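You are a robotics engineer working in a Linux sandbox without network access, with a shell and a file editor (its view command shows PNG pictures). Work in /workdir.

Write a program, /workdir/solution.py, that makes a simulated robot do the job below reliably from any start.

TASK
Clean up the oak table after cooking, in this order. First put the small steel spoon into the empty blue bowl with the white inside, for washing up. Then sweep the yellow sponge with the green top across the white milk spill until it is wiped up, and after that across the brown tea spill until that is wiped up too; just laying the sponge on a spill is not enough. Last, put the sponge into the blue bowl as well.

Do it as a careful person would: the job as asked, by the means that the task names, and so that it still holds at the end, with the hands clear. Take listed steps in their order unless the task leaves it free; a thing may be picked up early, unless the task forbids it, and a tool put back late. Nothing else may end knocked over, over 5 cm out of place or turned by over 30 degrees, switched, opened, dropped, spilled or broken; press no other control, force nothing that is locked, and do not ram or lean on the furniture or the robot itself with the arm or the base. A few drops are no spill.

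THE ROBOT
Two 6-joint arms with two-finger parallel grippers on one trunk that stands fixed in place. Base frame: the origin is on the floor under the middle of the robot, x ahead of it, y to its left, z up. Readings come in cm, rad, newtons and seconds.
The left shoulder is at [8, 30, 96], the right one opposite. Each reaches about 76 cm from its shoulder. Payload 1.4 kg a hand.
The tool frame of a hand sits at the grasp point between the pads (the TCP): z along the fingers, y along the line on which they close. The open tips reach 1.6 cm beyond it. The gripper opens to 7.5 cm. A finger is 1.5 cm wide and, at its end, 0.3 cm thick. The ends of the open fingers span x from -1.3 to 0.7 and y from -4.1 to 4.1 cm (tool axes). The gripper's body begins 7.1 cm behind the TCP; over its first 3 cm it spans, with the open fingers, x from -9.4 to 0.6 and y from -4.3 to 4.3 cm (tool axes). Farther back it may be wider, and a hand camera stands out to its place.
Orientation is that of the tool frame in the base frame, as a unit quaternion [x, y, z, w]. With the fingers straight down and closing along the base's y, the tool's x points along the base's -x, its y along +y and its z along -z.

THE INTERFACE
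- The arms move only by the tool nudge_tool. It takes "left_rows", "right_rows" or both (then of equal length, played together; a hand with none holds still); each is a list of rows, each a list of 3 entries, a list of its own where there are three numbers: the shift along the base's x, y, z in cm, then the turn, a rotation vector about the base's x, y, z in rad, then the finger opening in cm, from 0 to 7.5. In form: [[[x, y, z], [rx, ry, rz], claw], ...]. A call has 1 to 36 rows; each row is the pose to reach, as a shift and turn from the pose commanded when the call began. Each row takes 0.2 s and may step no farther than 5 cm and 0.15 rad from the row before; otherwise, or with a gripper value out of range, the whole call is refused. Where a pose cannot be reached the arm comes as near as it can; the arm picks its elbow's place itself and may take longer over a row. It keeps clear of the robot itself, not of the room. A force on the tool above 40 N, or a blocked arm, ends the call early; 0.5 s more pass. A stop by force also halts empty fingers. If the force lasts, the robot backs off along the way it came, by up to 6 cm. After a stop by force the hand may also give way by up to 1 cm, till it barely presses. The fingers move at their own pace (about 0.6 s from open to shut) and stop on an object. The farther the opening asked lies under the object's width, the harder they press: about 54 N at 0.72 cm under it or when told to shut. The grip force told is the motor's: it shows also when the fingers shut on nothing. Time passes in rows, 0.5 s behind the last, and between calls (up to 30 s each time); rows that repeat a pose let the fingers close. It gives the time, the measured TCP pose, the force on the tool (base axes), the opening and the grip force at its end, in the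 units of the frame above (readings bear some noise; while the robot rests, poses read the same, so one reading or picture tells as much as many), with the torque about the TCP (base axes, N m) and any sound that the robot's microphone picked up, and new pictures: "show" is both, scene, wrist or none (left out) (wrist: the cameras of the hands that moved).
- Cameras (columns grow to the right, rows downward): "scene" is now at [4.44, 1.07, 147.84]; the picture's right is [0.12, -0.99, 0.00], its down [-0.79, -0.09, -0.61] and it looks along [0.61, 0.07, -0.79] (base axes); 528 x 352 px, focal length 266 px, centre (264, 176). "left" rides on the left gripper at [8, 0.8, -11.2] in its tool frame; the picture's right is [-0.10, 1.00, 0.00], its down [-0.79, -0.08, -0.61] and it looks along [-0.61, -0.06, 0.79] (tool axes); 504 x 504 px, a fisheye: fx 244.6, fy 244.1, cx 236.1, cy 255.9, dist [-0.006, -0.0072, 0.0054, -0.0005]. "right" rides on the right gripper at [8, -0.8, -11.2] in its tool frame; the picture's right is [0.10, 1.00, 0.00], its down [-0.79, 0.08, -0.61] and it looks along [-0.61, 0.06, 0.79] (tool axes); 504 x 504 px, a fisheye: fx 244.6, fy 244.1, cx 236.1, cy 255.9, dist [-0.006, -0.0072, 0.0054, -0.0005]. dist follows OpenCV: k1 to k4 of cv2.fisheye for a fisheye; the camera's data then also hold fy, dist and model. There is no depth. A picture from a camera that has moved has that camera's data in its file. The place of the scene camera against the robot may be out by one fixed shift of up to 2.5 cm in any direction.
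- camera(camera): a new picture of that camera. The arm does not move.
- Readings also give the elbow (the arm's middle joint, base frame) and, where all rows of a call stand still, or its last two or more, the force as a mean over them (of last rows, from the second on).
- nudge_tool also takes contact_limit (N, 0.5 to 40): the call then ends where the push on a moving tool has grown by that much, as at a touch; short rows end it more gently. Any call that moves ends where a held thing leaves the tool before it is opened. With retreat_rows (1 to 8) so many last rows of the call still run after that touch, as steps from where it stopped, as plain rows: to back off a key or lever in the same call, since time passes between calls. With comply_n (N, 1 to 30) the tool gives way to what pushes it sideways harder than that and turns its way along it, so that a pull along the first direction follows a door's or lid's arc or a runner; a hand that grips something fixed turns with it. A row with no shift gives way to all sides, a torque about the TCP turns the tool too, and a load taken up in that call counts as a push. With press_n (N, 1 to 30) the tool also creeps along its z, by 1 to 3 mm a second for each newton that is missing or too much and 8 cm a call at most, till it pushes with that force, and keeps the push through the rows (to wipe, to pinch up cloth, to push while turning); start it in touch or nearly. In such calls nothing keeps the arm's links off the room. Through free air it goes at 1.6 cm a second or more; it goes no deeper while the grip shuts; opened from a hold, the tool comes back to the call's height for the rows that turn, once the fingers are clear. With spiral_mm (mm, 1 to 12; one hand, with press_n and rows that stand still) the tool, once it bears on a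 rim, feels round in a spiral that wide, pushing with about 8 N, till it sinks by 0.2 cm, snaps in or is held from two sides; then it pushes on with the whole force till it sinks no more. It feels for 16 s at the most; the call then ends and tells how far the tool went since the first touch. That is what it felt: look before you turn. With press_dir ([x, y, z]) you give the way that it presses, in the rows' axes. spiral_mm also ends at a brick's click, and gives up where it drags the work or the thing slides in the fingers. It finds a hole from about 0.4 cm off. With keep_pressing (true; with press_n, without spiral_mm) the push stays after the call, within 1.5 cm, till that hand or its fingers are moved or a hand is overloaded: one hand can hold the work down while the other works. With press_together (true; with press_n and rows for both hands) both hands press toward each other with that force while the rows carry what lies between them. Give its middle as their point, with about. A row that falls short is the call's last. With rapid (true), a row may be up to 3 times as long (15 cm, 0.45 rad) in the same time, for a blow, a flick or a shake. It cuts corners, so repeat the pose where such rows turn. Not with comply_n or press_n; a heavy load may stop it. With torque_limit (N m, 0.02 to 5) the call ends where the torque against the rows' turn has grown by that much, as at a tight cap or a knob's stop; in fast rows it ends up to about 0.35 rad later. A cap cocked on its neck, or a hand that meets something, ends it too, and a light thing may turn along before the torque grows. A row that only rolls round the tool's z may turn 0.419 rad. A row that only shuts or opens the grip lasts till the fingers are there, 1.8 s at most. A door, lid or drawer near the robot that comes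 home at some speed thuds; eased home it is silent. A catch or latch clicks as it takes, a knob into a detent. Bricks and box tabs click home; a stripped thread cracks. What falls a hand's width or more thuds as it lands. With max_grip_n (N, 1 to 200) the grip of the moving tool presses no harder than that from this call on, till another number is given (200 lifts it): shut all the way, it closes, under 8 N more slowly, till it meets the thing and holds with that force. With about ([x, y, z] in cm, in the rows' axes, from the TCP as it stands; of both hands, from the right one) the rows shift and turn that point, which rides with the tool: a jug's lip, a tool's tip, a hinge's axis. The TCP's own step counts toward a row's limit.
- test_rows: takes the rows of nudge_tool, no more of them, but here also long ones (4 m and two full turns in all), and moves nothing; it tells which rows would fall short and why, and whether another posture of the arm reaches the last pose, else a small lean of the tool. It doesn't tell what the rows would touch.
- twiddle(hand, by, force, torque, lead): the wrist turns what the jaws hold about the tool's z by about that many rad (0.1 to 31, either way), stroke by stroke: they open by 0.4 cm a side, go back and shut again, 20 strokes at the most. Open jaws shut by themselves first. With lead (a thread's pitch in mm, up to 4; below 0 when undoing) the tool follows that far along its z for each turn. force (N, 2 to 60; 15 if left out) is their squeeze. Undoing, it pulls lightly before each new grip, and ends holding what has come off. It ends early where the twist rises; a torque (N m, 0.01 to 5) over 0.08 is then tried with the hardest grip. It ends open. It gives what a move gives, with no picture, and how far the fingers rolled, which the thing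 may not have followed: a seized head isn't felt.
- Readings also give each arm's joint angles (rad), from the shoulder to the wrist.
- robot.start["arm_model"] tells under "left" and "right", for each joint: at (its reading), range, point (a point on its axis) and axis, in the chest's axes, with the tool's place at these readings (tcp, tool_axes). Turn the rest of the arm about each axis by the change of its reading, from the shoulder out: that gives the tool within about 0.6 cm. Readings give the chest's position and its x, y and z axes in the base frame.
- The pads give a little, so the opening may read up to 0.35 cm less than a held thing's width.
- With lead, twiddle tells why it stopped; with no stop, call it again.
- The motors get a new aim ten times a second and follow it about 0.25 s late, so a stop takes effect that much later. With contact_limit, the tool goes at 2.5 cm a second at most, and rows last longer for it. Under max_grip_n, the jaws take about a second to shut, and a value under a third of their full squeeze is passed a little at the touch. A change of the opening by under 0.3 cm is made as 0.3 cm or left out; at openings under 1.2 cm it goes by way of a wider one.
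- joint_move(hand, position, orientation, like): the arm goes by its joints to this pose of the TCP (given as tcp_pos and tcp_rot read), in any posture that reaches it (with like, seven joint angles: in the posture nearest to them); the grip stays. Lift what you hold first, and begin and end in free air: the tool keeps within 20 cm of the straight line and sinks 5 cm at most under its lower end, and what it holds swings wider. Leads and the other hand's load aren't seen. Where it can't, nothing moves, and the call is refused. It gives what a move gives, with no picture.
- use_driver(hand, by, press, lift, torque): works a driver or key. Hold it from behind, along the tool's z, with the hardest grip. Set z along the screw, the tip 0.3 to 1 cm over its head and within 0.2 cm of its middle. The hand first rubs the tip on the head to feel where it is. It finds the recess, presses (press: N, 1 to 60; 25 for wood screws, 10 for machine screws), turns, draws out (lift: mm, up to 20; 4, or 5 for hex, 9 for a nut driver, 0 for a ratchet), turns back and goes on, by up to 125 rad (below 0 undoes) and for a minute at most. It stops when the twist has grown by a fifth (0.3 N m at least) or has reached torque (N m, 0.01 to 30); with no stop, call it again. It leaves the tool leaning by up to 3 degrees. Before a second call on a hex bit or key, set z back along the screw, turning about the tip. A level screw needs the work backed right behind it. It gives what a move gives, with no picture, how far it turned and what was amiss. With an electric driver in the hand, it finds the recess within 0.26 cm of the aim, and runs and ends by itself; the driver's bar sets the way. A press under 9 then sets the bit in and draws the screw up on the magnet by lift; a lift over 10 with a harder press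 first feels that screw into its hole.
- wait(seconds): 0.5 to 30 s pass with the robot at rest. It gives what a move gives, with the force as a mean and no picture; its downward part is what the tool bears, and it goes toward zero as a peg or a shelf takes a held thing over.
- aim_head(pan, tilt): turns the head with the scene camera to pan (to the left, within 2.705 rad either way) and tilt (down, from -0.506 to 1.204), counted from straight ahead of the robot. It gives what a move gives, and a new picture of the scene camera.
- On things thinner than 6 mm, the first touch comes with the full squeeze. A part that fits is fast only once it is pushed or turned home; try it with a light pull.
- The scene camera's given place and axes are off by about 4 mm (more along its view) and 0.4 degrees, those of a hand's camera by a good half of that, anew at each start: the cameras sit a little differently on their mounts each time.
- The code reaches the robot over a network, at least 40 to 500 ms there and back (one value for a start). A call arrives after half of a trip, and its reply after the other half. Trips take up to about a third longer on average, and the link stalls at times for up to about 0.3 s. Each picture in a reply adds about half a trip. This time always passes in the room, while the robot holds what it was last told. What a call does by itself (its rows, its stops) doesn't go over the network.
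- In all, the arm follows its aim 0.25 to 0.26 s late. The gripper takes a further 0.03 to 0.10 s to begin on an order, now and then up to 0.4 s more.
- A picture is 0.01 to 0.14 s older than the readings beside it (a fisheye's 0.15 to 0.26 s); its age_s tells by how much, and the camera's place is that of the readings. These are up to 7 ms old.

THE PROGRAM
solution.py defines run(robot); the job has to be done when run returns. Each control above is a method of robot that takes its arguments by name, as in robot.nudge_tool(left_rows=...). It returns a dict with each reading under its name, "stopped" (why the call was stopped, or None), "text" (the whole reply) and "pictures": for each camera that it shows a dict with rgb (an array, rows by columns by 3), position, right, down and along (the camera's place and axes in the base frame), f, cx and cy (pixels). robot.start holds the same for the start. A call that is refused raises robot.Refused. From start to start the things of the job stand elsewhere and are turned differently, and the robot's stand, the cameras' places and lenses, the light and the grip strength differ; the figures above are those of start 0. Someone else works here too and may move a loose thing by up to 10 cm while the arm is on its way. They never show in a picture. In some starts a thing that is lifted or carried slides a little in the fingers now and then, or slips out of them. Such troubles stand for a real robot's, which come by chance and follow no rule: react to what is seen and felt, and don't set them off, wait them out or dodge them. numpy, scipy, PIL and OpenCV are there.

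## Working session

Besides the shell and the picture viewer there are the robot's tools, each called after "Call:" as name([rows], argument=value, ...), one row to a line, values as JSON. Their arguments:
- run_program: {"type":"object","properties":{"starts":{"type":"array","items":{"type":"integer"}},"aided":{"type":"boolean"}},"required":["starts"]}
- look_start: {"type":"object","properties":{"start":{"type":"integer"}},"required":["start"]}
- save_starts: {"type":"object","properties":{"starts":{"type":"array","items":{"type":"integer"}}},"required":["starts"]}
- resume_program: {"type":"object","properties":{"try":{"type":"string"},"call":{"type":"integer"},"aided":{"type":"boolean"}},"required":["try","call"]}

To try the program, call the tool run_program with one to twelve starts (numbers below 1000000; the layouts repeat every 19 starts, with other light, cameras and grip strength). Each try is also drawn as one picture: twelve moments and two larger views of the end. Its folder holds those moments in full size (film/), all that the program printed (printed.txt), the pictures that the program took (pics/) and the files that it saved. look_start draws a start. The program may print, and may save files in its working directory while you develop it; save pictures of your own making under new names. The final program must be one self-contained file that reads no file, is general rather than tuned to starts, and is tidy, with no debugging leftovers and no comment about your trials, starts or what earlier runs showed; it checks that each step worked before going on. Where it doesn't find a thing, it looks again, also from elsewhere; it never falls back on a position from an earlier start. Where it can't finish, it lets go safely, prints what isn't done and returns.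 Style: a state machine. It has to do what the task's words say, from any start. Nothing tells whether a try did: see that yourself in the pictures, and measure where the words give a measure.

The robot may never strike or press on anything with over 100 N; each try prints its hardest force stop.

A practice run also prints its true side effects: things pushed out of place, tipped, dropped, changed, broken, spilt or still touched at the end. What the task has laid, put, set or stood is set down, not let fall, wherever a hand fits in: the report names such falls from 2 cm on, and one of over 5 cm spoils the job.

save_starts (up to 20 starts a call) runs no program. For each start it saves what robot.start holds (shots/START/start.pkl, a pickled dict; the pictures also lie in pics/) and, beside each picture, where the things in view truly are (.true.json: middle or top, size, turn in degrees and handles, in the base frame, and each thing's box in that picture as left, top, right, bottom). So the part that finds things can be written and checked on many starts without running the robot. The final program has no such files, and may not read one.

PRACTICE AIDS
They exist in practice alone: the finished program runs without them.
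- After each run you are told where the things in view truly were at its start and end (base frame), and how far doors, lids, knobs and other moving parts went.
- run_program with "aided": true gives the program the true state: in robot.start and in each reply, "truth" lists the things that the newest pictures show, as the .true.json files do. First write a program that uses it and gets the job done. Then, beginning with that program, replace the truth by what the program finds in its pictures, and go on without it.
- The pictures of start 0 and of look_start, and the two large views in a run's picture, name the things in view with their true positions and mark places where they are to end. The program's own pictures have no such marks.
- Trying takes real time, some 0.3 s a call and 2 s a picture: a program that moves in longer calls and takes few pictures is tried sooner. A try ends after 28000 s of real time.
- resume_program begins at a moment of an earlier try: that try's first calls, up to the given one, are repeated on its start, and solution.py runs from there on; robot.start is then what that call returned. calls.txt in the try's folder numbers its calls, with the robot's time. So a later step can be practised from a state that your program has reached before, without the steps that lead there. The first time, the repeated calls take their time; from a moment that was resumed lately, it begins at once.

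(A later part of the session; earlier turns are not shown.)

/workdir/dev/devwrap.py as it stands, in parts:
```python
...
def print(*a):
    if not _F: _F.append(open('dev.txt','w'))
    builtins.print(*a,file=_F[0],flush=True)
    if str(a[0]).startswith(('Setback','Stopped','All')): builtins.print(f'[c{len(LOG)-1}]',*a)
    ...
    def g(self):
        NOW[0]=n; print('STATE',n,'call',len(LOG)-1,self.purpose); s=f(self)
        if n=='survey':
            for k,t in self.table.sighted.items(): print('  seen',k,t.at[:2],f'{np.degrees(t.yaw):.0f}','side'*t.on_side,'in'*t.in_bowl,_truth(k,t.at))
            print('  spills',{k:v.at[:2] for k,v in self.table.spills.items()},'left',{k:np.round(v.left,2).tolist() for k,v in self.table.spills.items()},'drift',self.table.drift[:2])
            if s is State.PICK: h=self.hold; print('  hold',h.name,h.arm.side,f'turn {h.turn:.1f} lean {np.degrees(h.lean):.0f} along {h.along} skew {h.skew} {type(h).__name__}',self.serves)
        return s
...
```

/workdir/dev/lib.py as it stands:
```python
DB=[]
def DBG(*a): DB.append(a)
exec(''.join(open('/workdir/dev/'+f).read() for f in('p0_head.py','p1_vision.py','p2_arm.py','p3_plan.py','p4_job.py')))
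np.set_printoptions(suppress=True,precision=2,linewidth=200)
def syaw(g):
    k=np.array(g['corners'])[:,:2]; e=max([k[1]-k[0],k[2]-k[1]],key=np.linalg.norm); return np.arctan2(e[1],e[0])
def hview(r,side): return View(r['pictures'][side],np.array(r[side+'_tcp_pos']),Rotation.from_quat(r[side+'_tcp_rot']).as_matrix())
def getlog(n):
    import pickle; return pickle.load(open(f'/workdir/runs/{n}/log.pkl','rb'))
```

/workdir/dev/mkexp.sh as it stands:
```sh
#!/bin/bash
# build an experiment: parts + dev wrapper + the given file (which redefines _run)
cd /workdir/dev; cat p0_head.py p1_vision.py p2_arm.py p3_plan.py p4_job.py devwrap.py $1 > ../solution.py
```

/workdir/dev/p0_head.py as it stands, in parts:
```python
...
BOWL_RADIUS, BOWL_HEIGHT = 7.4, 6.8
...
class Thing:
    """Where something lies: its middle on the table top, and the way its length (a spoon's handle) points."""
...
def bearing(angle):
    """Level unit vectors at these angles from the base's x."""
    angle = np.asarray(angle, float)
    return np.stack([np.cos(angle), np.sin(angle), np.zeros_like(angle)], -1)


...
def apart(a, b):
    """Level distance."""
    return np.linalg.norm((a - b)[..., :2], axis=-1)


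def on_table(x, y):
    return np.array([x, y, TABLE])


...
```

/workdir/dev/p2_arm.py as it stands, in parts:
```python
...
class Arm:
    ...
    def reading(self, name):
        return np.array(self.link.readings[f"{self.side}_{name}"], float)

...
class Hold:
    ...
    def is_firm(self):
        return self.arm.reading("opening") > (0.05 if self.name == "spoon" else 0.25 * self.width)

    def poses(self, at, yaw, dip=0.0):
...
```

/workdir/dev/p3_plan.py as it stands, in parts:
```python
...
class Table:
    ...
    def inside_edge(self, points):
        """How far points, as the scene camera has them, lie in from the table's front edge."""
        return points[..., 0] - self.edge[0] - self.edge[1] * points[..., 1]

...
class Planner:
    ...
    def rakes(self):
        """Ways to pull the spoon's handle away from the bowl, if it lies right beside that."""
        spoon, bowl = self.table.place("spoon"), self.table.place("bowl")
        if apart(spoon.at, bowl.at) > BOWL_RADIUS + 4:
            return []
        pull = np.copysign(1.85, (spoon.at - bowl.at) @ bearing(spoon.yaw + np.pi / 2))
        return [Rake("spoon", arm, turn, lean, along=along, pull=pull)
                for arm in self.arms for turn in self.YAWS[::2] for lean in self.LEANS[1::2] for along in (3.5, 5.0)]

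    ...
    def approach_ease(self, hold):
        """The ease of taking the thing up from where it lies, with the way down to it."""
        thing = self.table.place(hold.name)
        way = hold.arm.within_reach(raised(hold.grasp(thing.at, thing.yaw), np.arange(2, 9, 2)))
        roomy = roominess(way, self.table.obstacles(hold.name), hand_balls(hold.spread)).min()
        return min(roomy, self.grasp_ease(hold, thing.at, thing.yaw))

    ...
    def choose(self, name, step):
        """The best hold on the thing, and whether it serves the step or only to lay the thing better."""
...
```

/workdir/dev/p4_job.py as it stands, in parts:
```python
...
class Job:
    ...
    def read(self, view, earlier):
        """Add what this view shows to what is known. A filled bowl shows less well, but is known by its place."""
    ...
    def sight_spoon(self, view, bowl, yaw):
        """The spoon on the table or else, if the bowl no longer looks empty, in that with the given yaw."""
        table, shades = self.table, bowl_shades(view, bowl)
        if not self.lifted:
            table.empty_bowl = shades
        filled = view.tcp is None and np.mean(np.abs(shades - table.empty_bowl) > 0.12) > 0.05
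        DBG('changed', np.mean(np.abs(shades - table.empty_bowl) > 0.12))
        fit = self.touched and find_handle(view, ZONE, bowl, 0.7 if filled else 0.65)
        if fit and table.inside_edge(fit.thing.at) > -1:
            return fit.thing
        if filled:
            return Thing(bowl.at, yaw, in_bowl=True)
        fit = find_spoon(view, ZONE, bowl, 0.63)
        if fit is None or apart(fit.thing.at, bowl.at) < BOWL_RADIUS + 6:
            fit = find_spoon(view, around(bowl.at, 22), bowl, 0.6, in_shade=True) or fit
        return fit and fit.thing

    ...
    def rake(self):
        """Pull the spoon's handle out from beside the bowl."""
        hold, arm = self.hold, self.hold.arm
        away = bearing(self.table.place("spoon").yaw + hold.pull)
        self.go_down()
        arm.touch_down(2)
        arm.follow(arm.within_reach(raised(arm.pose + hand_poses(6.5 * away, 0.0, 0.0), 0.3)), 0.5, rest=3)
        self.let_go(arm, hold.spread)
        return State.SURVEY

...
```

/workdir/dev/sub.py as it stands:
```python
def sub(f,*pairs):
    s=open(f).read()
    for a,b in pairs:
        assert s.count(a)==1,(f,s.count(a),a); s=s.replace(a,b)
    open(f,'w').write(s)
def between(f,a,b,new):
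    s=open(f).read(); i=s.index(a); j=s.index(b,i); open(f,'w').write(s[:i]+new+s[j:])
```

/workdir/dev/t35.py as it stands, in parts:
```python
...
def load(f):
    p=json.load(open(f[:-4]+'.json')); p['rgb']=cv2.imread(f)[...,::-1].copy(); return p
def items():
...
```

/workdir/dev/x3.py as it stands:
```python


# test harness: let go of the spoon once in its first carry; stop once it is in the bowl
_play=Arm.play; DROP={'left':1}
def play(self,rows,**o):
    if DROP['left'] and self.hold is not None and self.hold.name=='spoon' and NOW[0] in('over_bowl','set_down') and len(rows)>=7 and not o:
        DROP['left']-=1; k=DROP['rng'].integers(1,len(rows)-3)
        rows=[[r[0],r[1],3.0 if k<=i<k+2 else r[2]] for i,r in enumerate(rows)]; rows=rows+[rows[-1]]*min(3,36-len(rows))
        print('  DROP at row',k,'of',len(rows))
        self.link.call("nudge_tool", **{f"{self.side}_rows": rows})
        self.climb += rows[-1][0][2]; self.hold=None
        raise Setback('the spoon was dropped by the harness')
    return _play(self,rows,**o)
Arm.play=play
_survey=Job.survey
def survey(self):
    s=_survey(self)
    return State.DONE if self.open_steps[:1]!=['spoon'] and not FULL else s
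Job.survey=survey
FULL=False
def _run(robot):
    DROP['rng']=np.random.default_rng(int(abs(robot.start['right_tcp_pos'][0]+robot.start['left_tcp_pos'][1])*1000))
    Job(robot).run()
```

```bash
cd /workdir; ls runs | tail -14; cat runs/054_start211/dev.txt | cut -c1-170 | head -120; cat dev/t86.py
```

```text
052_start227
053_start224
054_start209
054_start210
054_start211
054_start213
054_start214
054_start215
054_start216
054_start218
054_start219
054_start220
054_start221
054_start222
STATE survey call 0 None
    c1 t3.0 l n12 d[-2.5 15.  14.5] -> [ 28.13  44.74 102.86] h29 l17 F[-0.2, -0.7, -2.4] j1.72 op7.5 g0.1  
    c2 t7.0 r n17 d[-11.8 -14.9  14.5] -> [ 28.03 -44.91 102.76] h-29 l16 F[-0.1, 0.9, -2.4] j1.72 op7.5 g0.1  
  # bowl score 1.0 6.8
  # changed 0.0
  # spoon score 0.8
  # milk score 1.0 0.24
  # tea score 0.61 0.12
  seen bowl [ 52.92 -30.6 ] 3   err [-1.58 -0.4 ] z88.4
  seen sponge [42.99 23.76] -1   err [-1.71 -0.64] z86.6
  seen spoon [41.3 -2.1] 271   err [-1.4 -0.6] z85.6
  spills {'milk': array([60.3 , 17.34]), 'tea': array([64.74,  1.64])} left {'milk': [], 'tea': []} drift [0. 0.]
  hold spoon right turn 3.1 lean 25 along 2.3 skew 0.0 Hold True
STATE pick call 3 spoon
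    c4 t16.9 r n24 d[13.3 38.8 -9.5] -> [41.22 -6.24 93.74] h-269 l26 F[3.0, 1.7, 1.4] j1.41 op7.5 g0.1  
  # spoon score 0.89
  # look spoon [43.15 -1.05] 271.57 tilt 2.16 rise 0.67 sag 0.0 misfit 0.56
  look c5 spoon moved 2.1 err [0.45 0.45] z85.6
    c6 t19.8 r n4 d[ 2.   2.9 -1.5] -> [43.12 -3.38 92.33] h-268 l26 F[-3.3, -2.0, -0.2] j1.25 op7.5 g0.0  
    c7 t20.8 r n2 d[ 0.1  0.  -1.5] -> [43.59 -3.19 91.24] h-268 l25 F[5.3, 3.1, 3.0] j1.27 op7.5 g0.1  
    c8 t21.9 r n2 d[-0.4 -0.2 -1.9] -> [43.19 -3.34 89.15] h-268 l25 F[0.4, 0.9, 1.6] j1.33 op7.5 g0.0  
  # spoon score 0.87
  # look spoon [42.67 -0.62] 270.99 tilt 0.78 rise 0.9 sag 0.0 misfit 0.79
  look c9 spoon moved 0.6 err [-0.03  0.88] z85.6
    c10 t25.2 r n5 d[0 0 0] -> [43.16 -3.39 88.94] h-268 l25 F[0.4, -0.2, 1.7] j1.34 op4.51 g0.0  
    c11 t26.3 r n2 d[-0.5  0.5  0.4] -> [42.73 -2.99 88.74] h-269 l25 F[3.6, 1.1, 0.3] j1.35 op4.51 g0.0  
STATE grip call 11 spoon
    c12 t27.1 r n1 d[-0.   0.1 -0.9] -> [42.58 -2.93 87.49] h-269 l25 F[4.4, 1.1, 0.3] j1.41 op4.51 g0.1  
    c13 t29.3 r n8 P d[0 0 0] -> [42.72 -2.81 86.73] h-269 l25 F[6.0, 1.3, 3.9] j1.45 op4.51 g0.4  
    c14 t34.7 r n12 d[0 0 0] -> [42.68 -2.76 86.72] h-269 l26 F[1.2, -0.2, 2.4] j1.45 op1.01 g19.1  
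    c15 t36.3 r n5 d[0 0 0] -> [42.67 -2.74 86.69] h-269 l26 F[0.7, 0.7, 1.9] j1.45 op0.99 g59.0  
    c16 t37.5 r n3 d[0.  0.  3.2] -> [42.42 -2.92 88.41] h-269 l25 F[0.9, 1.1, -3.0] j1.38 op0.99 g59.1  
STATE over_bowl call 16 spoon
  DROP at row 11 of 21
    c17 t42.3 r n21 d[  7.5 -26.2  10.7] -> [ 50.23 -28.76  99.75] h1 l25 F[-0.9, 0.5, -1.0] j1.25 op0.0 g45.3  
Setback: the spoon was dropped by the harness.
STATE recover call 17 spoon
STATE survey call 17 spoon
    c18 t45.0 r n10 d[-22.2 -16.2   3.4] -> [ 27.89 -45.22 102.94] h-29 l17 F[0.5, 0.3, -1.6] j1.72 op0.0 g45.2  
  # bowl score 1.0 6.8
  # changed 0.0
  # handle score 0.86
  seen bowl [ 52.9  -30.58] 5   err [-1.6  -0.38] z88.4
  seen sponge [42.94 23.73] -1   err [-1.76 -0.67] z86.6
  seen spoon [ 49.11 -19.16] 205   err [-1.19 -0.96] z85.6
  spills {'milk': array([60.3 , 17.34]), 'tea': array([64.74,  1.64])} left {'milk': [], 'tea': []} drift [1.37 1.48]
  hold spoon right turn 3.1 lean 45 along 4.6 skew -0.3 Hold False
STATE pick call 19 spoon
    c20 t52.2 r n11 d[15.6 25.2 -3.9] -> [ 43.41 -19.98 100.07] h8 l46 F[1.4, 0.2, 1.7] j2.00 op7.5 g0.2  
  # handle score 0.94
  # look spoon [ 50.82 -18.4 ] 212.0 tilt 0.0 rise 0.0 sag 0.0 misfit 0.0
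  look c21 spoon moved 0.8 err [ 0.52 -0.2 ] z85.6
    c22 t54.4 r n4 d[ 3.5 -0.9 -1.7] -> [ 46.54 -20.95  97.73] h14 l45 F[-6.3, 0.4, -1.9] j1.95 op7.5 g0.0  
    c23 t55.4 r n2 d[ 0.4  0.1 -1. ] -> [ 47.39 -20.71  97.57] h15 l46 F[0.8, 1.2, 2.6] j1.96 op7.5 g0.0  
    c24 t56.6 r n3 d[-0.5 -0.1 -2.5] -> [ 46.89 -20.78  94.9 ] h15 l45 F[-0.1, -0.1, 2.4] j2.03 op7.5 g0.1  
  # handle score 0.99
  # look spoon [ 50.67 -18.37] 212.0 tilt 0.0 rise 0.0 sag 0.0 misfit 0.0
  look c25 spoon moved 0.2 err [ 0.37 -0.17] z85.6
    c26 t59.3 r n5 d[0 0 0] -> [ 46.9  -20.8   94.79] h15 l45 F[-0.5, -0.2, 1.1] j2.03 op4.51 g0.1  
STATE grip call 26 spoon
    c27 t60.3 r n2 d[-0.1 -0.  -1.7] -> [ 46.85 -20.85  93.11] h15 l46 F[0.0, -0.2, 1.6] j2.10 op4.51 g0.1  
    c28 t61.3 r n2 d[-0.1  0.  -1.8] -> [ 46.79 -20.79  91.32] h15 l45 F[0.3, -0.6, 2.6] j2.14 op4.51 g0.1  
    c29 t62.4 r n2 d[-0.  -0.  -1.8] -> [ 46.7  -20.91  89.48] h15 l45 F[-3.4, -1.4, 1.6] j2.18 op4.51 g0.0  
    c30 t63.5 r n2 d[ 0.1  0.1 -1.7] -> [ 46.79 -20.86  87.83] h15 l45 F[0.4, 0.0, 0.8] j2.21 op4.51 g0.1  
    c31 t65.7 r n8 P d[0 0 0] -> [ 46.96 -20.84  86.49] h15 l45 F[-2.1, -0.1, 5.6] j2.23 op4.49 g0.1  
    c32 t71.3 r n12 d[0 0 0] -> [ 47.19 -21.07  86.47] h14 l46 F[-3.3, -1.4, 3.4] j2.24 op0.09 g0.9  
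    c33 t72.9 r n5 d[0 0 0] -> [ 47.19 -21.06  86.47] h14 l46 F[-2.9, -0.6, 3.4] j2.24 op0.09 g0.3  
    c34 t74.1 r n3 d[-0.9  0.5  0.5] -> [ 46.77 -20.77  86.5 ] h14 l46 F[4.4, 0.4, 0.4] j2.26 op0.09 g0.2  
    c35 t75.3 r n3 d[0.  0.  3.2] -> [ 45.74 -20.64  88.88] h15 l44 F[1.5, 0.4, -1.6] j2.21 op0.09 g0.0  
STATE set_down call 35 spoon
    c36 t78.1 r n10 d[-2.6 10.2  0.1] -> [ 43.13 -10.13  89.64] h20 l46 F[-1.7, -0.4, 0.7] j2.17 op0.09 g0.0  
    c37 t79.2 r n2 d[ 0.  -0.3 -1.2] -> [ 43.25 -10.25  88.73] h20 l46 F[-2.0, -1.3, 0.4] j2.18 op0.09 g0.1  
    c38 t80.3 r n2 d[-0.1 -0.2 -1.4] -> [ 43.13 -10.52  87.27] h20 l45 F[-1.8, -0.9, 1.9] j2.21 op0.09 g0.1  
    c39 t82.6 r n8 P d[0 0 0] -> [ 43.22 -10.45  86.64] h20 l45 F[-3.0, -0.8, 5.4] j2.23 op0.09 g0.0  
    c40 t85.2 r n5 d[0 0 0] -> [ 43.1  -10.13  86.76] h20 l46 F[0.6, 1.5, 0.8] j2.23 op4.53 g0.0  
    c41 t87.2 r n7 d[0. 0. 6.] -> [ 42.89 -10.69  91.09] h20 l44 F[-0.3, 0.2, -3.7] j2.12 op4.53 g0.0  
STATE survey call 41 spoon
    c42 t91.0 r n16 d[-14.9 -34.3  11.8] -> [ 28.21 -45.05 103.13] h-29 l17 F[0.3, 0.3, -2.4] j1.72 op4.53 g0.0  
  # bowl score 1.0 6.8
  # changed 0.0
  # handle score 0.71
  seen bowl [ 52.89 -30.58] 5   err [-1.61 -0.38] z88.4
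  seen sponge [42.96 23.75] -1   err [-1.74 -0.65] z86.6
  seen spoon [ 58.02 -20.44] 214   err [-0.88 -0.04] z85.6
  spills {'milk': array([60.3 , 17.34]), 'tea': array([64.74,  1.64])} left {'milk': [], 'tea': []} drift [1.46 1.14]
  hold spoon right turn 3.1 lean 45 along -4.6 skew -0.55 Hold False
STATE pick call 43 spoon
    c44 t99.3 r n16 d[32.2 28.2 -7.8] -> [ 60.6  -16.64  96.69] h3 l46 F[2.4, 0.9, 2.7] j1.26 op7.5 g0.1  
    c45 t100.3 r n2 d[-0.1 -0.2 -1.4] -> [ 60.38 -16.87  95.1 ] h3 l45 F[-2.2, -1.4, 1.0] j1.30 op7.5 g0.1  
  # handle score 0.79
  # look spoon [ 59.93 -19.79] 209.0 tilt 0.0 rise 0.0 sag 0.0 misfit 0.0
  look c46 spoon moved 0.7 err [1.03 0.61] z85.6
    c47 t102.9 r n5 d[ 3.6 -0.7 -1.9] -> [ 63.81 -17.49  93.01] h-2 l45 F[-5.2, -0.2, -0.3] j1.10 op7.5 g0.0  
    c48 t103.9 r n2 d[ 0.1 -0.1 -1.7] -> [ 64.16 -17.59  91.81] h-3 l46 F[-0.3, 0.1, 2.1] j1.13 op7.5 g0.0  
  # handle score 0.75
  # look spoon [ 60.34 -19.64] 208.0 tilt 0.0 rise 0.0 sag 0.0 misfit 0.0
  look c49 spoon moved 0.4 err [1.44 0.76] z85.6
    c50 t106.5 r n5 d[0 0 0] -> [ 64.19 -17.62  91.63] h-3 l46 F[0.1, 0.3, 1.4] j1.13 op6.49 g0.0  
STATE grip call 50 spoon
    c51 t107.6 r n2 d[ 0.2  0.1 -1.9] -> [ 64.34 -17.55  89.8 ] h-3 l45 F[1.7, 1.2, 2.3] j1.16 op6.49 g0.0  
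    c52 t108.8 r n3 d[ 0.1  0.1 -2. ] -> [ 64.46 -17.52  87.78] h-4 l45 F[0.3, 0.2, 2.0] j1.19 op6.49 g0.0  
    c53 t111.0 r n8 P d[0 0 0] -> [ 64.66 -17.54  86.66] h-4 l46 F[0.7, 1.4, 4.3] j1.22 op6.49 g0.1  
    c54 t118.0 r n12 d[0 0 0] -> [ 64.79 -17.81  86.63] h-4 l46 F[-1.7, 0.1, 3.5] j1.22 op0.0 g0.5  
    c55 t121.0 r n12 d[0 0 0] -> [ 64.79 -17.81  86.63] h-4 l46 F[-1.9, -0.8, 3.6] j1.22 op0.0 g0.6  
    c56 t122.2 r n3 d[0.  0.  2.2] -> [ 64.34 -17.82  86.78] h-4 l45 F[-4.8, -1.0, -2.1] j1.20 op0.0 g0.0  
    c57 t123.2 r n2 d[0.  0.  1.5] -> [ 64.07 -17.85  87.43] h-4 l44 F[-0.7, -0.8, -2.2] j1.17 op0.0 g0.0  
    c58 t124.3 r n2 d[0.  0.  0.9] -> [ 64.12 -17.8   88.49] h-4 l44 F[-0.2, -0.2, -2.3] j1.15 op0.0 g0.1  
Setback: the right hand missed the spoon.
STATE recover call 58 spoon
    c59 t126.4 r n5 d[0 0 0] -> [ 64.14 -17.79  88.63] h-4 l44 F[-0.6, -0.7, -2.5] j1.14 op6.53 g0.1  
    c60 t128.4 r n7 d[0. 0. 6.] -> [ 64.24 -17.63  94.65] h-4 l44 F[-1.6, -0.5, -2.1] j0.94 op6.53 g0.0  
STATE survey call 60 spoon
    c61 t134.0 r n25 d[-36.2 -27.4   8.4] -> [ 27.94 -44.85 103.56] h-29 l17 F[0.8, -0.4, -2.3] j1.70 op6.53 g0.0  
  # bowl score 1.0 6.8
  # changed 0.0
  # handle score 0.72
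STATE recover call 62 spoon
Stopped, since neither hand can get at the spoon. Not done: put the spoon into the bowl; wipe up the milk; wipe up the tea; put the sponge into the bowl.
from lib import *
from PIL import Image
import sys
ims=[]
for a in sys.argv[1:]:
    n,c=a.split(':'); L=getlog(n); c=int(c)%len(L); i=[i for i in range(c+1) if (L[i][1].get('pictures') or {})][-1]; r=L[i][1]; cam=list(r['pictures'])[0]; im=r['pictures'][cam]['rgb']
    if cam=='scene':
        t=[x for x in r.get('truth') or [] if x['name']=='cereal bowl']; p=View(r['pictures'][cam]).project(np.array(t[0]['centre'])).astype(int) if t else (320,150)
        im=np.array(Image.fromarray(im).crop((p[0]-90,p[1]-60,p[0]+50,p[1]+80)).resize((420,420),Image.BICUBIC))
    else: im=np.ascontiguousarray(im[:420,30:450])
    cv2.putText(im,f'{n}:{i}',(5,20),0,0.6,(255,255,0),1); ims.append(im)
while len(ims)%4 and len(ims)>4: ims.append(0*ims[0])
Image.fromarray(np.vstack([np.hstack(ims[k:k+4]) for k in range(0,len(ims),4)])).save('/tmp/a.png')
```

```bash
cd /workdir/dev; OMP_NUM_THREADS=1 python t86.py 054_start211:18 054_start211:19 054_start211:21 054_start211:25 054_start211:43 054_start211:46 054_start211:49 054_start211:62; ls ../runs/054_start211 ../runs/054_start211/film
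```

```text
../runs/054_start211:
calls.txt
dev.txt
film
film.png
log.pkl
pics
printed.txt
solution.py

../runs/054_start211/film:
00_0s.png
01_8s.png
02_22s.png
03_35s.png
04_46s.png
05_59s.png
06_78s.png
07_91s.png
08_99s.png
09_118s.png
10_134s.png
11_135s.png
```

View /tmp/a.png

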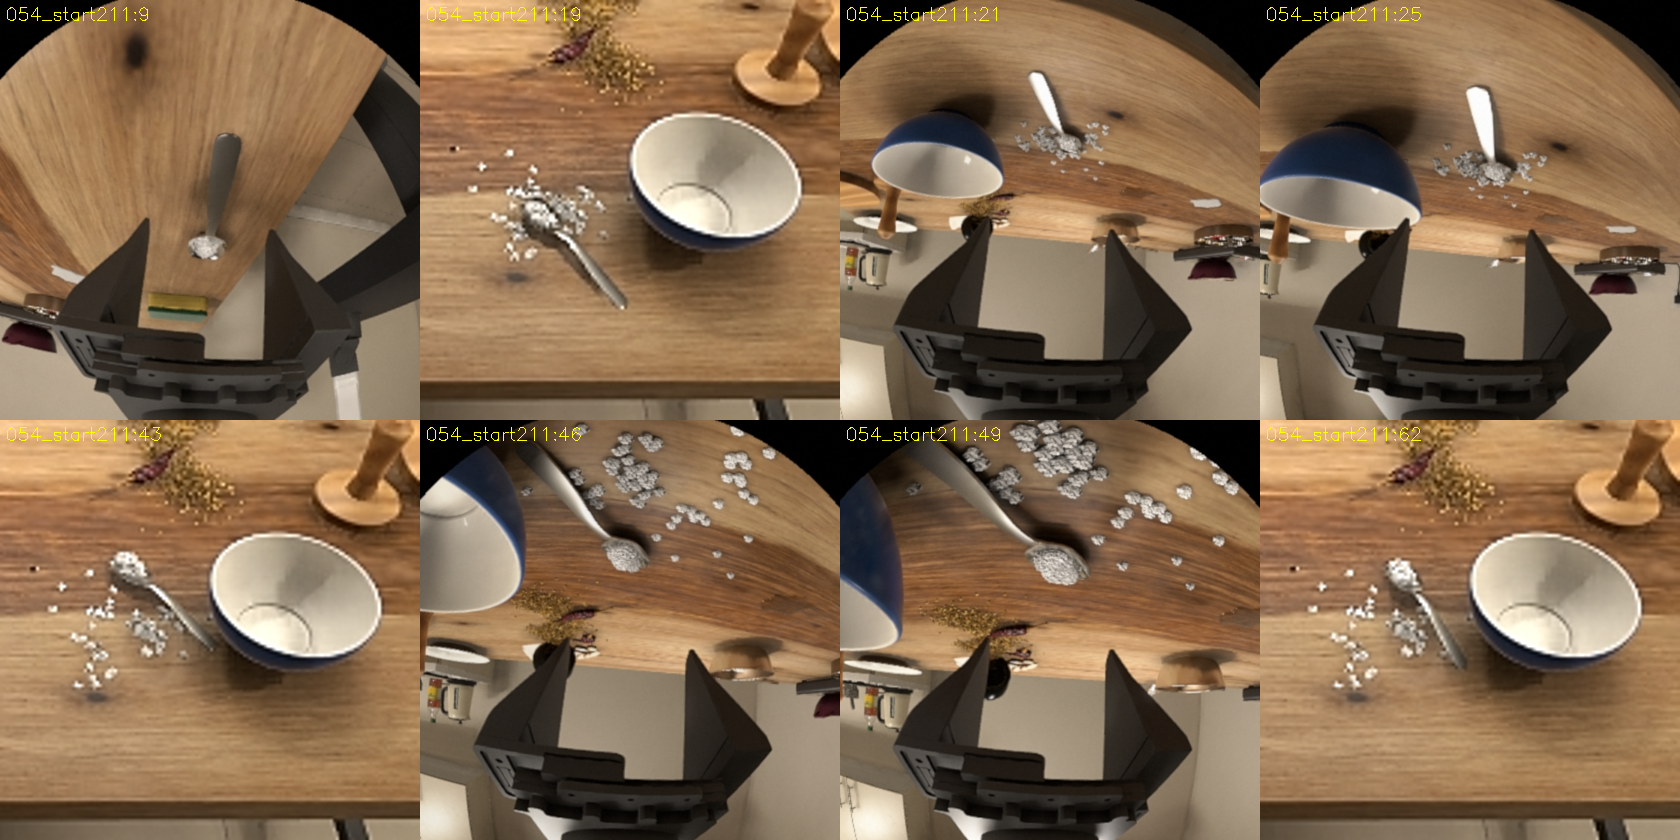

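```bash
cd /workdir; cat > dev/t90.py <<'E'
import glob,re,collections
rows=[]
for f in sorted(glob.glob('/workdir/runs/*/dev.txt')):
    L=open(f).read().split('\n'); hold=None
    for i,l in enumerate(L):
        m=re.match(r'  hold spoon (\w+) turn (\S+) lean (\S+) along (\S+) skew (\S+) (\w+) (\w+)',l)
        if m: hold=m.groups()
        elif l.startswith('  hold '): hold=None
        if hold and (l.startswith('STATE grip') or l.startswith('STATE rake')):
            j=i+1; 
            while j<len(L) and not L[j].startswith('STATE'): j+=1
            seg=L[i+1:j]; sb=[s for s in seg if s.startswith('Setback')]
            ops=[re.search(r'op(\S+) g(\S+)',s).groups() for s in seg if ' op' in s and s.startswith('    c')]
            rows.append((f.split('/')[3],hold,ops[-1] if ops else None,sb[:1]))
std=[r for r in rows if r[1][3]=='2.3' and r[1][4]=='0.0' and r[1][5]=='Hold']
print(len(std),'standard; setbacks',[(r[0],r[3]) for r in std if r[3]])
print('weak',[(r[0],r[2]) for r in std if r[2] and not r[3] and (float(r[2][1])<10 or float(r[2][0])<0.5)])
for r in rows:
    if r not in std: print(r[0],r[1][1:6],r[2],r[3])
E
python dev/t90.py
```

```text
176 standard; setbacks [('044_start245', ['Setback: the spoon slipped out of the right hand.']), ('049_start105', ['Setback 0 2.3 25 the spoon slipped out of the right hand']), ('049_start107', ['Setback 6 2.3 25 the spoon slipped out of the right hand']), ('049_start112', ['Setback 3 0.3 200 the spoon slipped out of the right hand']), ('049_start232', ['Setback 0 2.3 25 the spoon slipped out of the right hand']), ('049_start75', ['Setback 6 0.3 25 the right hand missed the spoon']), ('049_start75', ['Setback 7 2.3 25 the right hand missed the spoon']), ('049_start85', ['Setback 0 2.3 25 the spoon slipped out of the right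 hand']), ('049_start96', ['Setback 5 0.3 200 the spoon slipped out of the right hand']), ('050_start209', ['Setback 1 operands could not be broadcast together with shap']), ('050_start209', ['Setback 2 operands could not be broadcast together with shap']), ('050_start210', ['Setback 0 operands could not be broadcast together with shap']), ('050_start210', ['Setback 1 operands could not be broadcast together with shap']), ('050_start210', ['Setback 2 operands could not be broadcast together with shap']), ('050_start211', ['Setback 1 operands could not be broadcast together with shap']), ('050_start211', ['Setback 2 operands could not be broadcast together with shap']), ('050_start213', ['Setback 0 operands could not be broadcast together with shap']), ('050_start213', ['Setback 1 operands could not be broadcast together with shap']), ('050_start213', ['Setback 2 operands could not be broadcast together with shap']), ('050_start214', ['Setback 1 operands could not be broadcast together with shap']), ('050_start214', ['Setback 2 operands could not be broadcast together with shap']), ('050_start215', ['Setback 0 operands could not be broadcast together with shap']), ('050_start215', ['Setback 1 operands could not be broadcast together with shap']), ('050_start215', ['Setback 2 operands could not be broadcast together with shap']), ('050_start216', ['Setback 0 operands could not be broadcast together with shap']), ('050_start216', ['Setback 1 operands could not be broadcast together with shap']), ('050_start216', ['Setback 2 operands could not be broadcast together with shap']), ('050_start218', ['Setback 0 operands could not be broadcast together with shap']), ('050_start218', ['Setback 1 operands could not be broadcast together with shap']), ('050_start218', ['Setback 2 operands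 could not be broadcast together with shap']), ('050_start219', ['Setback 0 operands could not be broadcast together with shap']), ('050_start219', ['Setback 1 operands could not be broadcast together with shap']), ('050_start219', ['Setback 2 operands could not be broadcast together with shap']), ('050_start220', ['Setback 0 operands could not be broadcast together with shap']), ('050_start220', ['Setback 1 operands could not be broadcast together with shap']), ('050_start220', ['Setback 2 operands could not be broadcast together with shap']), ('050_start221', ['Setback 0 operands could not be broadcast together with shap']), ('050_start221', ['Setback 1 operands could not be broadcast together with shap']), ('050_start221', ['Setback 2 operands could not be broadcast together with shap']), ('050_start222', ['Setback 0 operands could not be broadcast together with shap']), ('050_start222', ['Setback 1 the spoon slipped out of the right hand']), ('050_start222', ['Setback 2 operands could not be broadcast together with shap']), ('052_start209', ['Setback 0 the spoon slipped out of the right hand']), ('052_start216', ['Setback 0 the spoon slipped out of the right hand']), ('052_start216', ['Setback 2 the spoon slipped out of the right hand']), ('052_start224', ['Setback 0 the right hand missed the spoon']), ('053_start224', ['Setback: the right hand missed the spoon.'])]
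weak [('048_start107', ('1.15', '7.3')), ('048_start112', ('1.29', '6.2')), ('048_start112', ('1.33', '0.1')), ('048_start112', ('1.31', '6.5')), ('048_start112', ('1.27', '6.0')), ('048_start112', ('1.31', '5.8')), ('048_start209', ('1.28', '9.8')), ('048_start47', ('1.05', '6.6')), ('048_start74', ('1.3', '6.5')), ('048_start74', ('1.33', '6.6')), ('048_start75', ('1.3', '6.7')), ('048_start85', ('0.98', '8.5')), ('048_start96', ('1.28', '9.3')), ('051_start223', ('3.51', '0.0')), ('051_start223', ('3.48', '0.0')), ('051_start223', ('3.45', '0.0')), ('052_start209', ('3.52', '0.0')), ('052_start209', ('3.52', '0.0')), ('052_start211', ('3.52', '0.1')), ('052_start211', ('3.54', '0.0')), ('052_start211', ('3.48', '0.0')), ('052_start214', ('3.52', '0.0')), ('052_start214', ('3.48', '0.0')), ('052_start214', ('3.52', '0.0')), ('052_start215', ('3.51', '0.1')), ('052_start215', ('3.54', '0.0')), ('052_start215', ('3.54', '0.0')), ('052_start216', ('3.46', '0.1')), ('052_start218', ('3.44', '0.0')), ('052_start218', ('3.48', '0.0')), ('052_start218', ('3.55', '0.0')), ('052_start220', ('3.47', '0.1')), ('052_start220', ('3.5', '0.1')), ('052_start222', ('3.54', '0.0')), ('052_start222', ('3.46', '0.0')), ('052_start222', ('3.54', '0.1')), ('052_start224', ('3.52', '0.1')), ('052_start225', ('3.51', '0.0')), ('052_start225', ('3.51', '0.1')), ('052_start226', ('3.5', '0.0')), ('052_start227', ('3.49', '0.0')), ('052_start227', ('3.49', '0.0')), ('052_start227', ('3.51', '0.0'))]
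043_start207 ('4.9', '35', '5.0', '0.0', 'Rake') ('0.0', '43.1') []
043_start207 ('3.1', '17', '-4.6', '0.0', 'Hold') ('1.35', '12.6') []
049_start100 ('3.1', '40', '0.3', '0.0', 'Hold') ('0.78', '56.2') []
049_start100 ('3.1', '40', '0.3', '0.0', 'Hold') ('1.08', '56.9') []
049_start100 ('3.1', '40', '0.3', '0.0', 'Hold') ('0.82', '37.8') []
049_start105 ('3.1', '25', '0.3', '0.0', 'Hold') ('0.78', '50.1') []
049_start105 ('3.1', '25', '0.3', '0.0', 'Hold') ('0.0', '34.2') ['Setback 2 2.3 200 the spoon slipped out of the right hand']
049_start107 ('3.1', '25', '0.3', '0.0', 'Hold') ('0.7', '55.7') []
049_start232 ('3.1', '25', '0.3', '0.0', 'Hold') ('0.78', '26.6') []
049_start232 ('3.1', '25', '0.3', '0.0', 'Hold') ('1.02', '24.3') []
049_start232 ('3.1', '25', '0.3', '0.0', 'Hold') ('0.67', '53.3') []
049_start232 ('3.1', '25', '0.3', '0.0', 'Hold') ('0.99', '52.7') []
049_start232 ('3.1', '25', '0.3', '0.0', 'Hold') ('0.72', '25.3') []
049_start74 ('0.0', '45', '-4.6', '0.0', 'Hold') ('3.02', '15.1') []
049_start74 ('0.0', '45', '-4.6', '0.0', 'Hold') ('1.26', '23.0') []
049_start74 ('0.0', '45', '-4.6', '0.0', 'Hold') ('1.01', '55.6') []
049_start74 ('0.0', '45', '-4.6', '0.0', 'Hold') ('0.0', '42.9') ['Setback 4 2.3 200 the spoon slipped out of the right hand']
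049_start74 ('0.0', '15', '0.3', '0.0', 'Hold') ('0.0', '43.4') ['Setback 5 0.3 25 the spoon slipped out of the right hand']
049_start75 ('0.0', '15', '0.3', '0.0', 'Hold') ('0.96', '57.2') []
049_start75 ('0.0', '15', '0.3', '0.0', 'Hold') ('0.1', '30.1') []
049_start75 ('0.0', '15', '0.3', '0.0', 'Hold') ('0.99', '20.6') []
049_start75 ('0.0', '15', '0.3', '0.0', 'Hold') ('1.22', '21.2') []
049_start75 ('0.0', '15', '0.3', '0.0', 'Hold') ('0.08', '0.0') ['Setback 4 0.3 200 the right hand was stopped: stopped in row 3 (righ']
049_start91 ('3.1', '45', '0.3', '0.0', 'Hold') ('0.71', '21.7') []
049_start91 ('3.1', '45', '0.3', '0.0', 'Hold') ('0.97', '21.3') []
049_start91 ('3.1', '45', '0.3', '0.0', 'Hold') ('0.68', '59.2') []
049_start91 ('3.1', '45', '0.3', '0.0', 'Hold') ('0.9', '59.1') []
049_start91 ('3.1', '45', '0.3', '0.0', 'Hold') ('0.7', '45.4') []
049_start91 ('3.1', '45', '0.3', '0.0', 'Hold') ('0.99', '21.3') []
049_start91 ('3.1', '45', '0.3', '0.0', 'Hold') ('0.68', '59.0') []
049_start91 ('3.1', '45', '0.3', '0.0', 'Hold') ('0.03', '0.1') ['Setback 7 2.3 200 the right hand missed the spoon']
054_start210 ('5.2', '45', '5.0', '0.0', 'Rake') ('0.0', '40.4') []
054_start210 ('4.9', '45', '5.0', '0.0', 'Rake') ('0.0', '35.9') []
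054_start211 ('3.1', '45', '4.6', '-0.3', 'Hold') ('0.09', '0.0') []
054_start211 ('3.1', '45', '-4.6', '-0.55', 'Hold') ('0.0', '0.1') ['Setback: the right hand missed the spoon.']
054_start213 ('2.1', '45', '5.0', '0.0', 'Rake') ('0.0', '38.3') []
```

```bash
cd /workdir; for s in 210 213; do grep -E "seen spoon|seen bowl|hold |Setback|Stopped|look c|DROP" runs/054_start$s/dev.txt | cut -c1-120; echo; done; cat dev/devwrap.py; cat dev/lib.py
```

```text
  seen bowl [ 49.35 -28.2 ] -6   err [-1.85  0.4 ] z88.4
  seen spoon [41.12 -5.94] 320   err [-1.68  0.26] z85.6
  hold spoon right turn 0.0 lean 15 along 2.3 skew 0.0 Hold True
  look c5 spoon moved 2.4 err [ 0.66 -0.04] z85.6
  look c9 spoon moved 8.7 err [0.77 0.89] z85.6
Setback: the spoon has moved.
  seen bowl [ 49.35 -28.2 ] -11   err [-1.85  0.4 ] z88.4
  seen spoon [32.54 -8.41] 309   err [-1.66  0.39] z85.6
  hold spoon right turn 0.0 lean 15 along 2.3 skew 0.0 Hold True
  look c15 spoon moved 0.2 err [0.92 0.03] z85.6
  look c19 spoon moved 0.0 err [0.94 0.05] z85.6
  DROP at row 10 of 27
Setback: the spoon was dropped by the harness.
  seen bowl [ 49.36 -28.2 ] -1   err [-1.84  0.4 ] z88.4
  seen spoon [ 49.36 -20.26] 11   err [-2.04  0.24] z85.6
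  hold spoon right turn 5.2 lean 45 along 5.0 skew 0.0 Rake False
  look c31 spoon moved 0.7 err [ 1.11 -0.37] z85.6
  look c35 spoon moved 0.1 err [ 1.13 -0.29] z85.6
  seen bowl [ 49.35 -28.2 ] -11   err [-1.85  0.4 ] z88.4
  seen spoon [ 47.92 -18.49] 34   err [-2.38 -0.09] z85.6
  hold spoon right turn 4.9 lean 45 along 5.0 skew 0.0 Rake False
  look c48 spoon moved 0.8 err [ 1.03 -0.29] z85.6
  look c52 spoon moved 0.1 err [ 1.14 -0.25] z85.6
  seen bowl [ 49.35 -28.2 ] -11   err [-1.85  0.4 ] z88.4
  seen spoon [ 46.21 -17.11] 52   err [-1.69  0.19] z85.6
  hold spoon right turn 0.0 lean 10 along 2.3 skew 0.0 Hold True
  look c64 spoon moved 1.5 err [-0.18  0.6 ] z85.6
  look c68 spoon moved 0.2 err [-0.41  0.55] z85.6
  look c79 bowl moved 0.5 err [0.55 0.62] z88.4
  seen bowl [ 49.28 -28.16] 5   err [-1.92  0.44] z88.4
  seen spoon [ 49.28 -28.16] 0  in err [-4.62  0.24] z89.5
  hold sponge left turn 3.1 lean 25 along 0.0 skew 0.0 Hold True

  seen bowl [ 53.34 -20.28] -3   err [1.44 1.92] z88.4
  seen spoon [40.17 -2.02] 260   err [2.07 1.78] z85.6
  hold spoon right turn 3.1 lean 30 along 2.3 skew 0.0 Hold True
  look c5 spoon moved 2.7 err [-0.48  0.95] z85.6
  look c9 spoon moved 0.3 err [-0.31  1.19] z85.6
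  DROP at row 10 of 17
Setback: the spoon was dropped by the harness.
  seen bowl [ 53.36 -20.3 ] -2   err [1.46 1.9 ] z88.4
  seen spoon [ 47.05 -12.23] 215   err [2.65 1.57] z85.7
  hold spoon left turn 2.1 lean 45 along 5.0 skew 0.0 Rake False
  look c22 spoon moved 0.4 err [0.1  1.31] z85.7
  look c26 spoon moved 0.3 err [0.19 1.65] z85.7
  seen bowl [ 53.37 -20.3 ] -7   err [1.47 1.9 ] z88.4
  seen spoon [ 46.2  -10.78] 172   err [2.4  1.72] z85.7
  hold spoon right turn 3.1 lean 40 along 2.3 skew 0.0 Hold True
  look c40 spoon moved 0.8 err [0.76 1.18] z85.7
  look c44 spoon moved 0.7 err [0.75 0.51] z85.7
  look c56 bowl moved 1.6 err [0.19 0.13] z88.4
  seen bowl [ 53.32 -20.28] -4   err [1.42 1.92] z88.4
  seen spoon [ 53.32 -20.28] 190  in err [4.62 2.62] z89.5
  hold sponge left turn 3.1 lean 25 along 0.0 skew 0.0 Hold True



# ---- development wrapper
import pickle, traceback
np.set_printoptions(suppress=True, precision=2, linewidth=200)
import builtins
_F=[]
def print(*a):
    if not _F: _F.append(open('dev.txt','w'))
    builtins.print(*a,file=_F[0],flush=True)
    if str(a[0]).startswith(('Setback','Stopped','All')): builtins.print(f'[c{len(LOG)-1}]',*a)
LOG=[]; TRUTH={}; NOW=['start']
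TN={'spoon':'steel spice spoon','sponge':'sponge','bowl':'cereal bowl'}
def DBG(*a): print('  #',*[np.round(x,2) if not isinstance(x,str) and x is not None else x for x in a])
def _note(tag,r):
    LOG.append((tag,r))
    for t in r.get('truth') or []: TRUTH[t['name']]=t
_call=Link.call
def call(self,control,**k):
    r=_call(self,control,**k); _note(NOW[0],r)
    for side in('left','right'):
        rows=k.get(side+'_rows')
        if rows:
            a=Arm(self,side); p=a.pose
            print(f"    c{len(LOG)-1} t{r['time_s']} {side[0]} n{len(rows)}{' P' if 'press_n' in k else ''} d{np.round(rows[-1][0],1)} -> {p[:3]} h{np.degrees(p[3]):.0f} l{np.degrees(p[4]):.0f} F{r[side+'_ft_force']} j{r[side+'_joint angles'][3]:.2f} op{r[side+'_opening']} g{r[side+'_finger_force']}",r['stopped'] or '',[q for q in r if 'reach' in q or 'sound' in q or 'hear' in q] or '')
    return r
Link.call=call
def _truth(name,at):
    t=TRUTH.get(TN[name]); return '' if t is None else f"err {at[:2]-t['centre'][:2]} z{t['centre'][2]}"
def _state(n):
    f=getattr(Job,n)
    def g(self):
        NOW[0]=n; print('STATE',n,'call',len(LOG)-1,self.purpose); s=f(self)
        if n=='survey':
            for k,t in self.table.sighted.items(): print('  seen',k,t.at[:2],f'{np.degrees(t.yaw):.0f}','side'*t.on_side,'in'*t.in_bowl,_truth(k,t.at))
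            print('  spills',{k:v.at[:2] for k,v in self.table.spills.items()},'left',{k:np.round(v.left,2).tolist() for k,v in self.table.spills.items()},'drift',self.table.drift[:2])
            if s is State.PICK: h=self.hold; print('  hold',h.name,h.arm.side,f'turn {h.turn:.1f} lean {np.degrees(h.lean):.0f} along {h.along} skew {h.skew} {type(h).__name__}',self.serves)
        return s
    setattr(Job,n,g)
for n in('survey','pick','grip','rake','over_bowl','stow','wipe','set_down','recover'): _state(n)
_look=Job.look_at
def look_at(self,arm,name):
    m=_look(self,arm,name); print(f'  look c{len(LOG)-1}',name,f'moved {m:.1f}',_truth(name,self.table.close[name].at)); return m
Job.look_at=look_at
_run=run
def run(robot):
    _note('start',robot.start)
    try: _run(robot)
    finally: pickle.dump(LOG,open('log.pkl','wb'))
DB=[]
def DBG(*a): DB.append(a)
exec(''.join(open('/workdir/dev/'+f).read() for f in('p0_head.py','p1_vision.py','p2_arm.py','p3_plan.py','p4_job.py')))
np.set_printoptions(suppress=True,precision=2,linewidth=200)
def syaw(g):
    k=np.array(g['corners'])[:,:2]; e=max([k[1]-k[0],k[2]-k[1]],key=np.linalg.norm); return np.arctan2(e[1],e[0])
def hview(r,side): return View(r['pictures'][side],np.array(r[side+'_tcp_pos']),Rotation.from_quat(r[side+'_tcp_rot']).as_matrix())
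def getlog(n):
    import pickle; return pickle.load(open(f'/workdir/runs/{n}/log.pkl','rb'))
```

```bash
cd /workdir; cat > dev/t91.py <<'E'
import glob,re,numpy as np
v={}
for f in sorted(glob.glob('/workdir/runs/0[345]*/dev.txt')):
    st=None;name=None
    for l in open(f):
        if l.startswith('STATE'): st=l.split()[1]
        if l.startswith('  hold '): name=l.split()[1]
        m=re.search(r' op(\S+) g(\S+)',l)
        if m and l.startswith('    c') and st in('wipe','over_bowl'):
            v.setdefault(name,[]).append((float(m[2]),float(m[1]),f.split('/')[3]))
for k,a in v.items():
    a=sorted(x for x in a if x[1]>0.05); print(k,len(a),a[:12],np.percentile([x[0] for x in a],[1,5,50]))
E
python dev/t91.py; cat dev/tp.py | head -40
```

```text
spoon 162 [(5.7, 1.33, '048_start74'), (6.4, 1.3, '048_start75'), (6.6, 1.05, '048_start47'), (6.6, 1.05, '048_start47'), (6.7, 1.31, '048_start112'), (6.8, 1.31, '048_start112'), (7.0, 1.15, '048_start107'), (7.0, 1.3, '048_start75'), (7.0, 1.3, '048_start75'), (7.4, 1.15, '048_start107'), (8.5, 0.97, '048_start85'), (8.7, 0.97, '048_start85')] [ 6.522  7.02  53.15 ]
sponge 2317 [(3.4, 4.75, '037_start231'), (4.2, 4.7, '034_start209'), (4.2, 4.81, '037_start230'), (4.3, 4.08, '034_start212'), (4.3, 4.1, '034_start81'), (4.3, 4.1, '034_start81'), (4.3, 4.15, '034_start202'), (4.3, 4.42, '034_start209'), (4.3, 4.68, '033_start75'), (4.3, 4.73, '037_start231'), (4.3, 4.81, '034_start203'), (4.3, 5.14, '044_start241')] [4.5 4.8 6.2]
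from lib import *; from common import load,IDS; from ds import masala; import time
for i in IDS:
    s,T=load(i)
    class R: start=s
    j=Job(R); t=j.table; m=masala(T) if ('round steel masala box' in T or 'wooden tikki presser' in T) else on_table(76.1,44.3)
    P=lambda n: on_table(*T[n]['centre'][:2])
    t.sighted={'bowl':Thing(P('cereal bowl')),'spoon':Thing(P('steel spice spoon'),np.radians(T['steel spice spoon']['yaw'])),'sponge':Thing(P('sponge'),syaw(T['sponge']))}
    t.spills={'milk':Spill('milk',m+[-14,-26.6,0],None),'tea':Spill('tea',m+[-10,-42.3,0],None)}
    o=f'{i} '; t0=time.time()
    for step in STEPS:
        n=tool_for(step); h,ok=j.planner.choose(n,step); th=t.place(n); p=j.planner.use(h,step)
        o+=f"| {step} {h.arm.side[0]} t{h.turn:.0f} l{np.degrees(h.lean):.0f} g{j.planner.grasp_ease(h,th.at,th.yaw):.1f} u{p.ease:.1f}{'' if ok else ' RELOC'} "
        if step in SPILLS: o+=f'len{apart(*p.poses):.0f} '
        if step=='spoon': t.sighted['spoon']=Thing(P('cereal bowl'),p.poses[3]-h.turn,in_bowl=True)
    print(o,f'{time.time()-t0:.1f}')
```

```bash
cd /workdir/dev; cat > /tmp/e.py <<'E'
exec(open('sub.py').read())
sub('p2_arm.py',('''        return self.arm.reading("opening") > (0.05 if self.name == "spoon" else 0.25 * self.width)
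''','''        least = 0.05 if self.name == "spoon" else 0.25 * self.width
        return self.arm.reading("opening") > least and self.arm.reading("finger_force") > 1.5
'''))
sub('p3_plan.py',('''        """Ways to pull the spoon's handle away from the bowl, if it lies right beside that."""''',
'''        """Ways to pull the spoon's handle away from the bowl, if it lies beside that, or nearer, if far off."""'''),
('''        if apart(spoon.at, bowl.at) > BOWL_RADIUS + 4:
            return []
        pull = np.copysign(1.85, (spoon.at - bowl.at) @ bearing(spoon.yaw + np.pi / 2))
''','''        beside = apart(spoon.at, bowl.at) < BOWL_RADIUS + 7
        if not beside and self.table.inside_edge(spoon.at) < 15:
            return []
        way = spoon.at - bowl.at if beside else bearing(np.pi)
        pull = np.copysign(1.85, way @ bearing(spoon.yaw + np.pi / 2))
'''))
sub('p4_job.py',("> 0.12) > 0.05","> 0.12) > 0.11"),('''"""Pull the spoon's handle out from beside the bowl."""''','''"""Pull the spoon's handle to where it can be gripped."""'''))
E
python /tmp/e.py; cat > t92.py <<'E'
from lib import *; from common import load,IDS
s,T=load(IDS[0])
class R: start=s
j=Job(R); t=j.table; t.edge=np.array([33.0,0.0])
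t.sighted={'bowl':Thing(on_table(52,-28)),'sponge':Thing(on_table(43,24),0)}
for x in (54,58,62,66,70):
  for y in (-12,0,12):
    o=f'{x} {y:4d} '
    for yaw in range(0,360,30):
        t.sighted['spoon']=Thing(on_table(x,y),np.radians(yaw))
        try:
            h,ok=j.planner.choose('spoon','spoon'); g=j.planner.approach_ease(h)
            o+=f" {'S' if ok else 'R' if isinstance(h,Rake) else 'f' if h.strain==0 else 'a'}{g:4.1f}"
        except Stuck: o+='  --- '
    print(o,flush=True)
E
OMP_NUM_THREADS=1 timeout 550 python t92.py
```

```text
54  -12  f 1.0 f 0.9 R 1.0 R 1.0 f 0.6 S 1.0 S 1.0 S 0.8 R 1.0 R 1.0 R 1.0 f 1.0
54    0  f 1.0 f 1.0 f 1.0 f 0.3 f 1.0 f 1.0 S 1.0 S 1.0 S 1.0 S 0.3 f 1.0 f 1.0
54   12  f 1.0 f 1.0 R 1.0 f 0.7 f 0.8 f 1.0 f 1.0 S 0.8 S 0.6 f 0.7 f 0.4 f 0.6
58  -12  f 1.0 R 1.0 R 1.0 R 1.0 R 1.0 S 1.0 S 1.0 R 1.0 R 1.0 R 1.0 R 1.0 f 0.8
58    0  f 0.2 f 0.7 f 0.2 R 1.0 f 1.0 f 1.0 S 1.0 S 1.0 S 1.0 R 1.0 f 0.2 f 0.7
58   12  f 1.0 f 0.8 R 1.0 R 1.0 f 0.2 f 0.7 f 1.0 f 1.0 R 1.0 R 1.0 f 0.4 f 0.2
62  -12  f 0.9 R 0.7 R 0.8 R 1.0 R 1.0 S 0.5 S 1.0 R 1.0 R 0.7 R 0.8 R 1.0 R 0.8
62    0  a 0.9 a 1.0 a 1.0 R 0.8 f 0.2 f 1.0 S 0.4 S 1.0 S 0.2 R 0.8 a 0.7 a 1.0
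62   12  f 0.9 R 0.8 R 1.0 R 1.0 f 0.9 f 0.1 f 1.0 f 0.5 R 1.0 R 1.0 f 0.1 f 0.9
66  -12  a 1.0 a 0.5 a 0.1 R 0.0 R 0.7 R 1.0 S 1.0 R 0.9 R 0.7 R 0.5 R-0.0 a 0.8
66    0  a 0.4 a 0.6 a 0.6  ---  R 0.6 R 1.0 R 1.0 R 1.0 R 0.6  ---  a 0.6 a 0.6
66   12  a 1.0 a 0.8 R 0.1 R 0.8 R 1.0 f 0.6 f 1.0 R 1.0 R 0.7 R 0.0 a 0.9 a 0.4
70  -12  a 0.6 a 0.6  ---   ---   ---  R 0.4 R 1.0 R 0.8 R 0.1  ---   ---  a 0.6
70    0  a-0.1 a 0.0  ---   ---   ---  R 0.1 R 0.3 R 0.1  ---   ---   ---  a 0.0
70   12  a 0.6 a 0.6  ---   ---  R 0.5 R 0.8 R 1.0 R 0.4  ---   ---  a 0.7 a 0.6
```

```bash
cd /workdir/dev; cat > /tmp/e.py <<'E'
exec(open('sub.py').read())
sub('p3_plan.py',('''        if not beside and self.table.inside_edge(spoon.at) < 15:
            return []
        way = spoon.at - bowl.at if beside else bearing(np.pi)
        pull = np.copysign(1.85, way @ bearing(spoon.yaw + np.pi / 2))
''','''        way = spoon.at - bowl.at if beside else bearing(np.pi)
        pull = np.copysign(1.85, way @ bearing(spoon.yaw + np.pi / 2))
        if not beside and (self.table.inside_edge(spoon.at) < 15 or way @ bearing(spoon.yaw + pull) < 0.5):
            return []
'''))
E
python /tmp/e.py; ./mkexp.sh x3.py
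```

```text
(no output)
```

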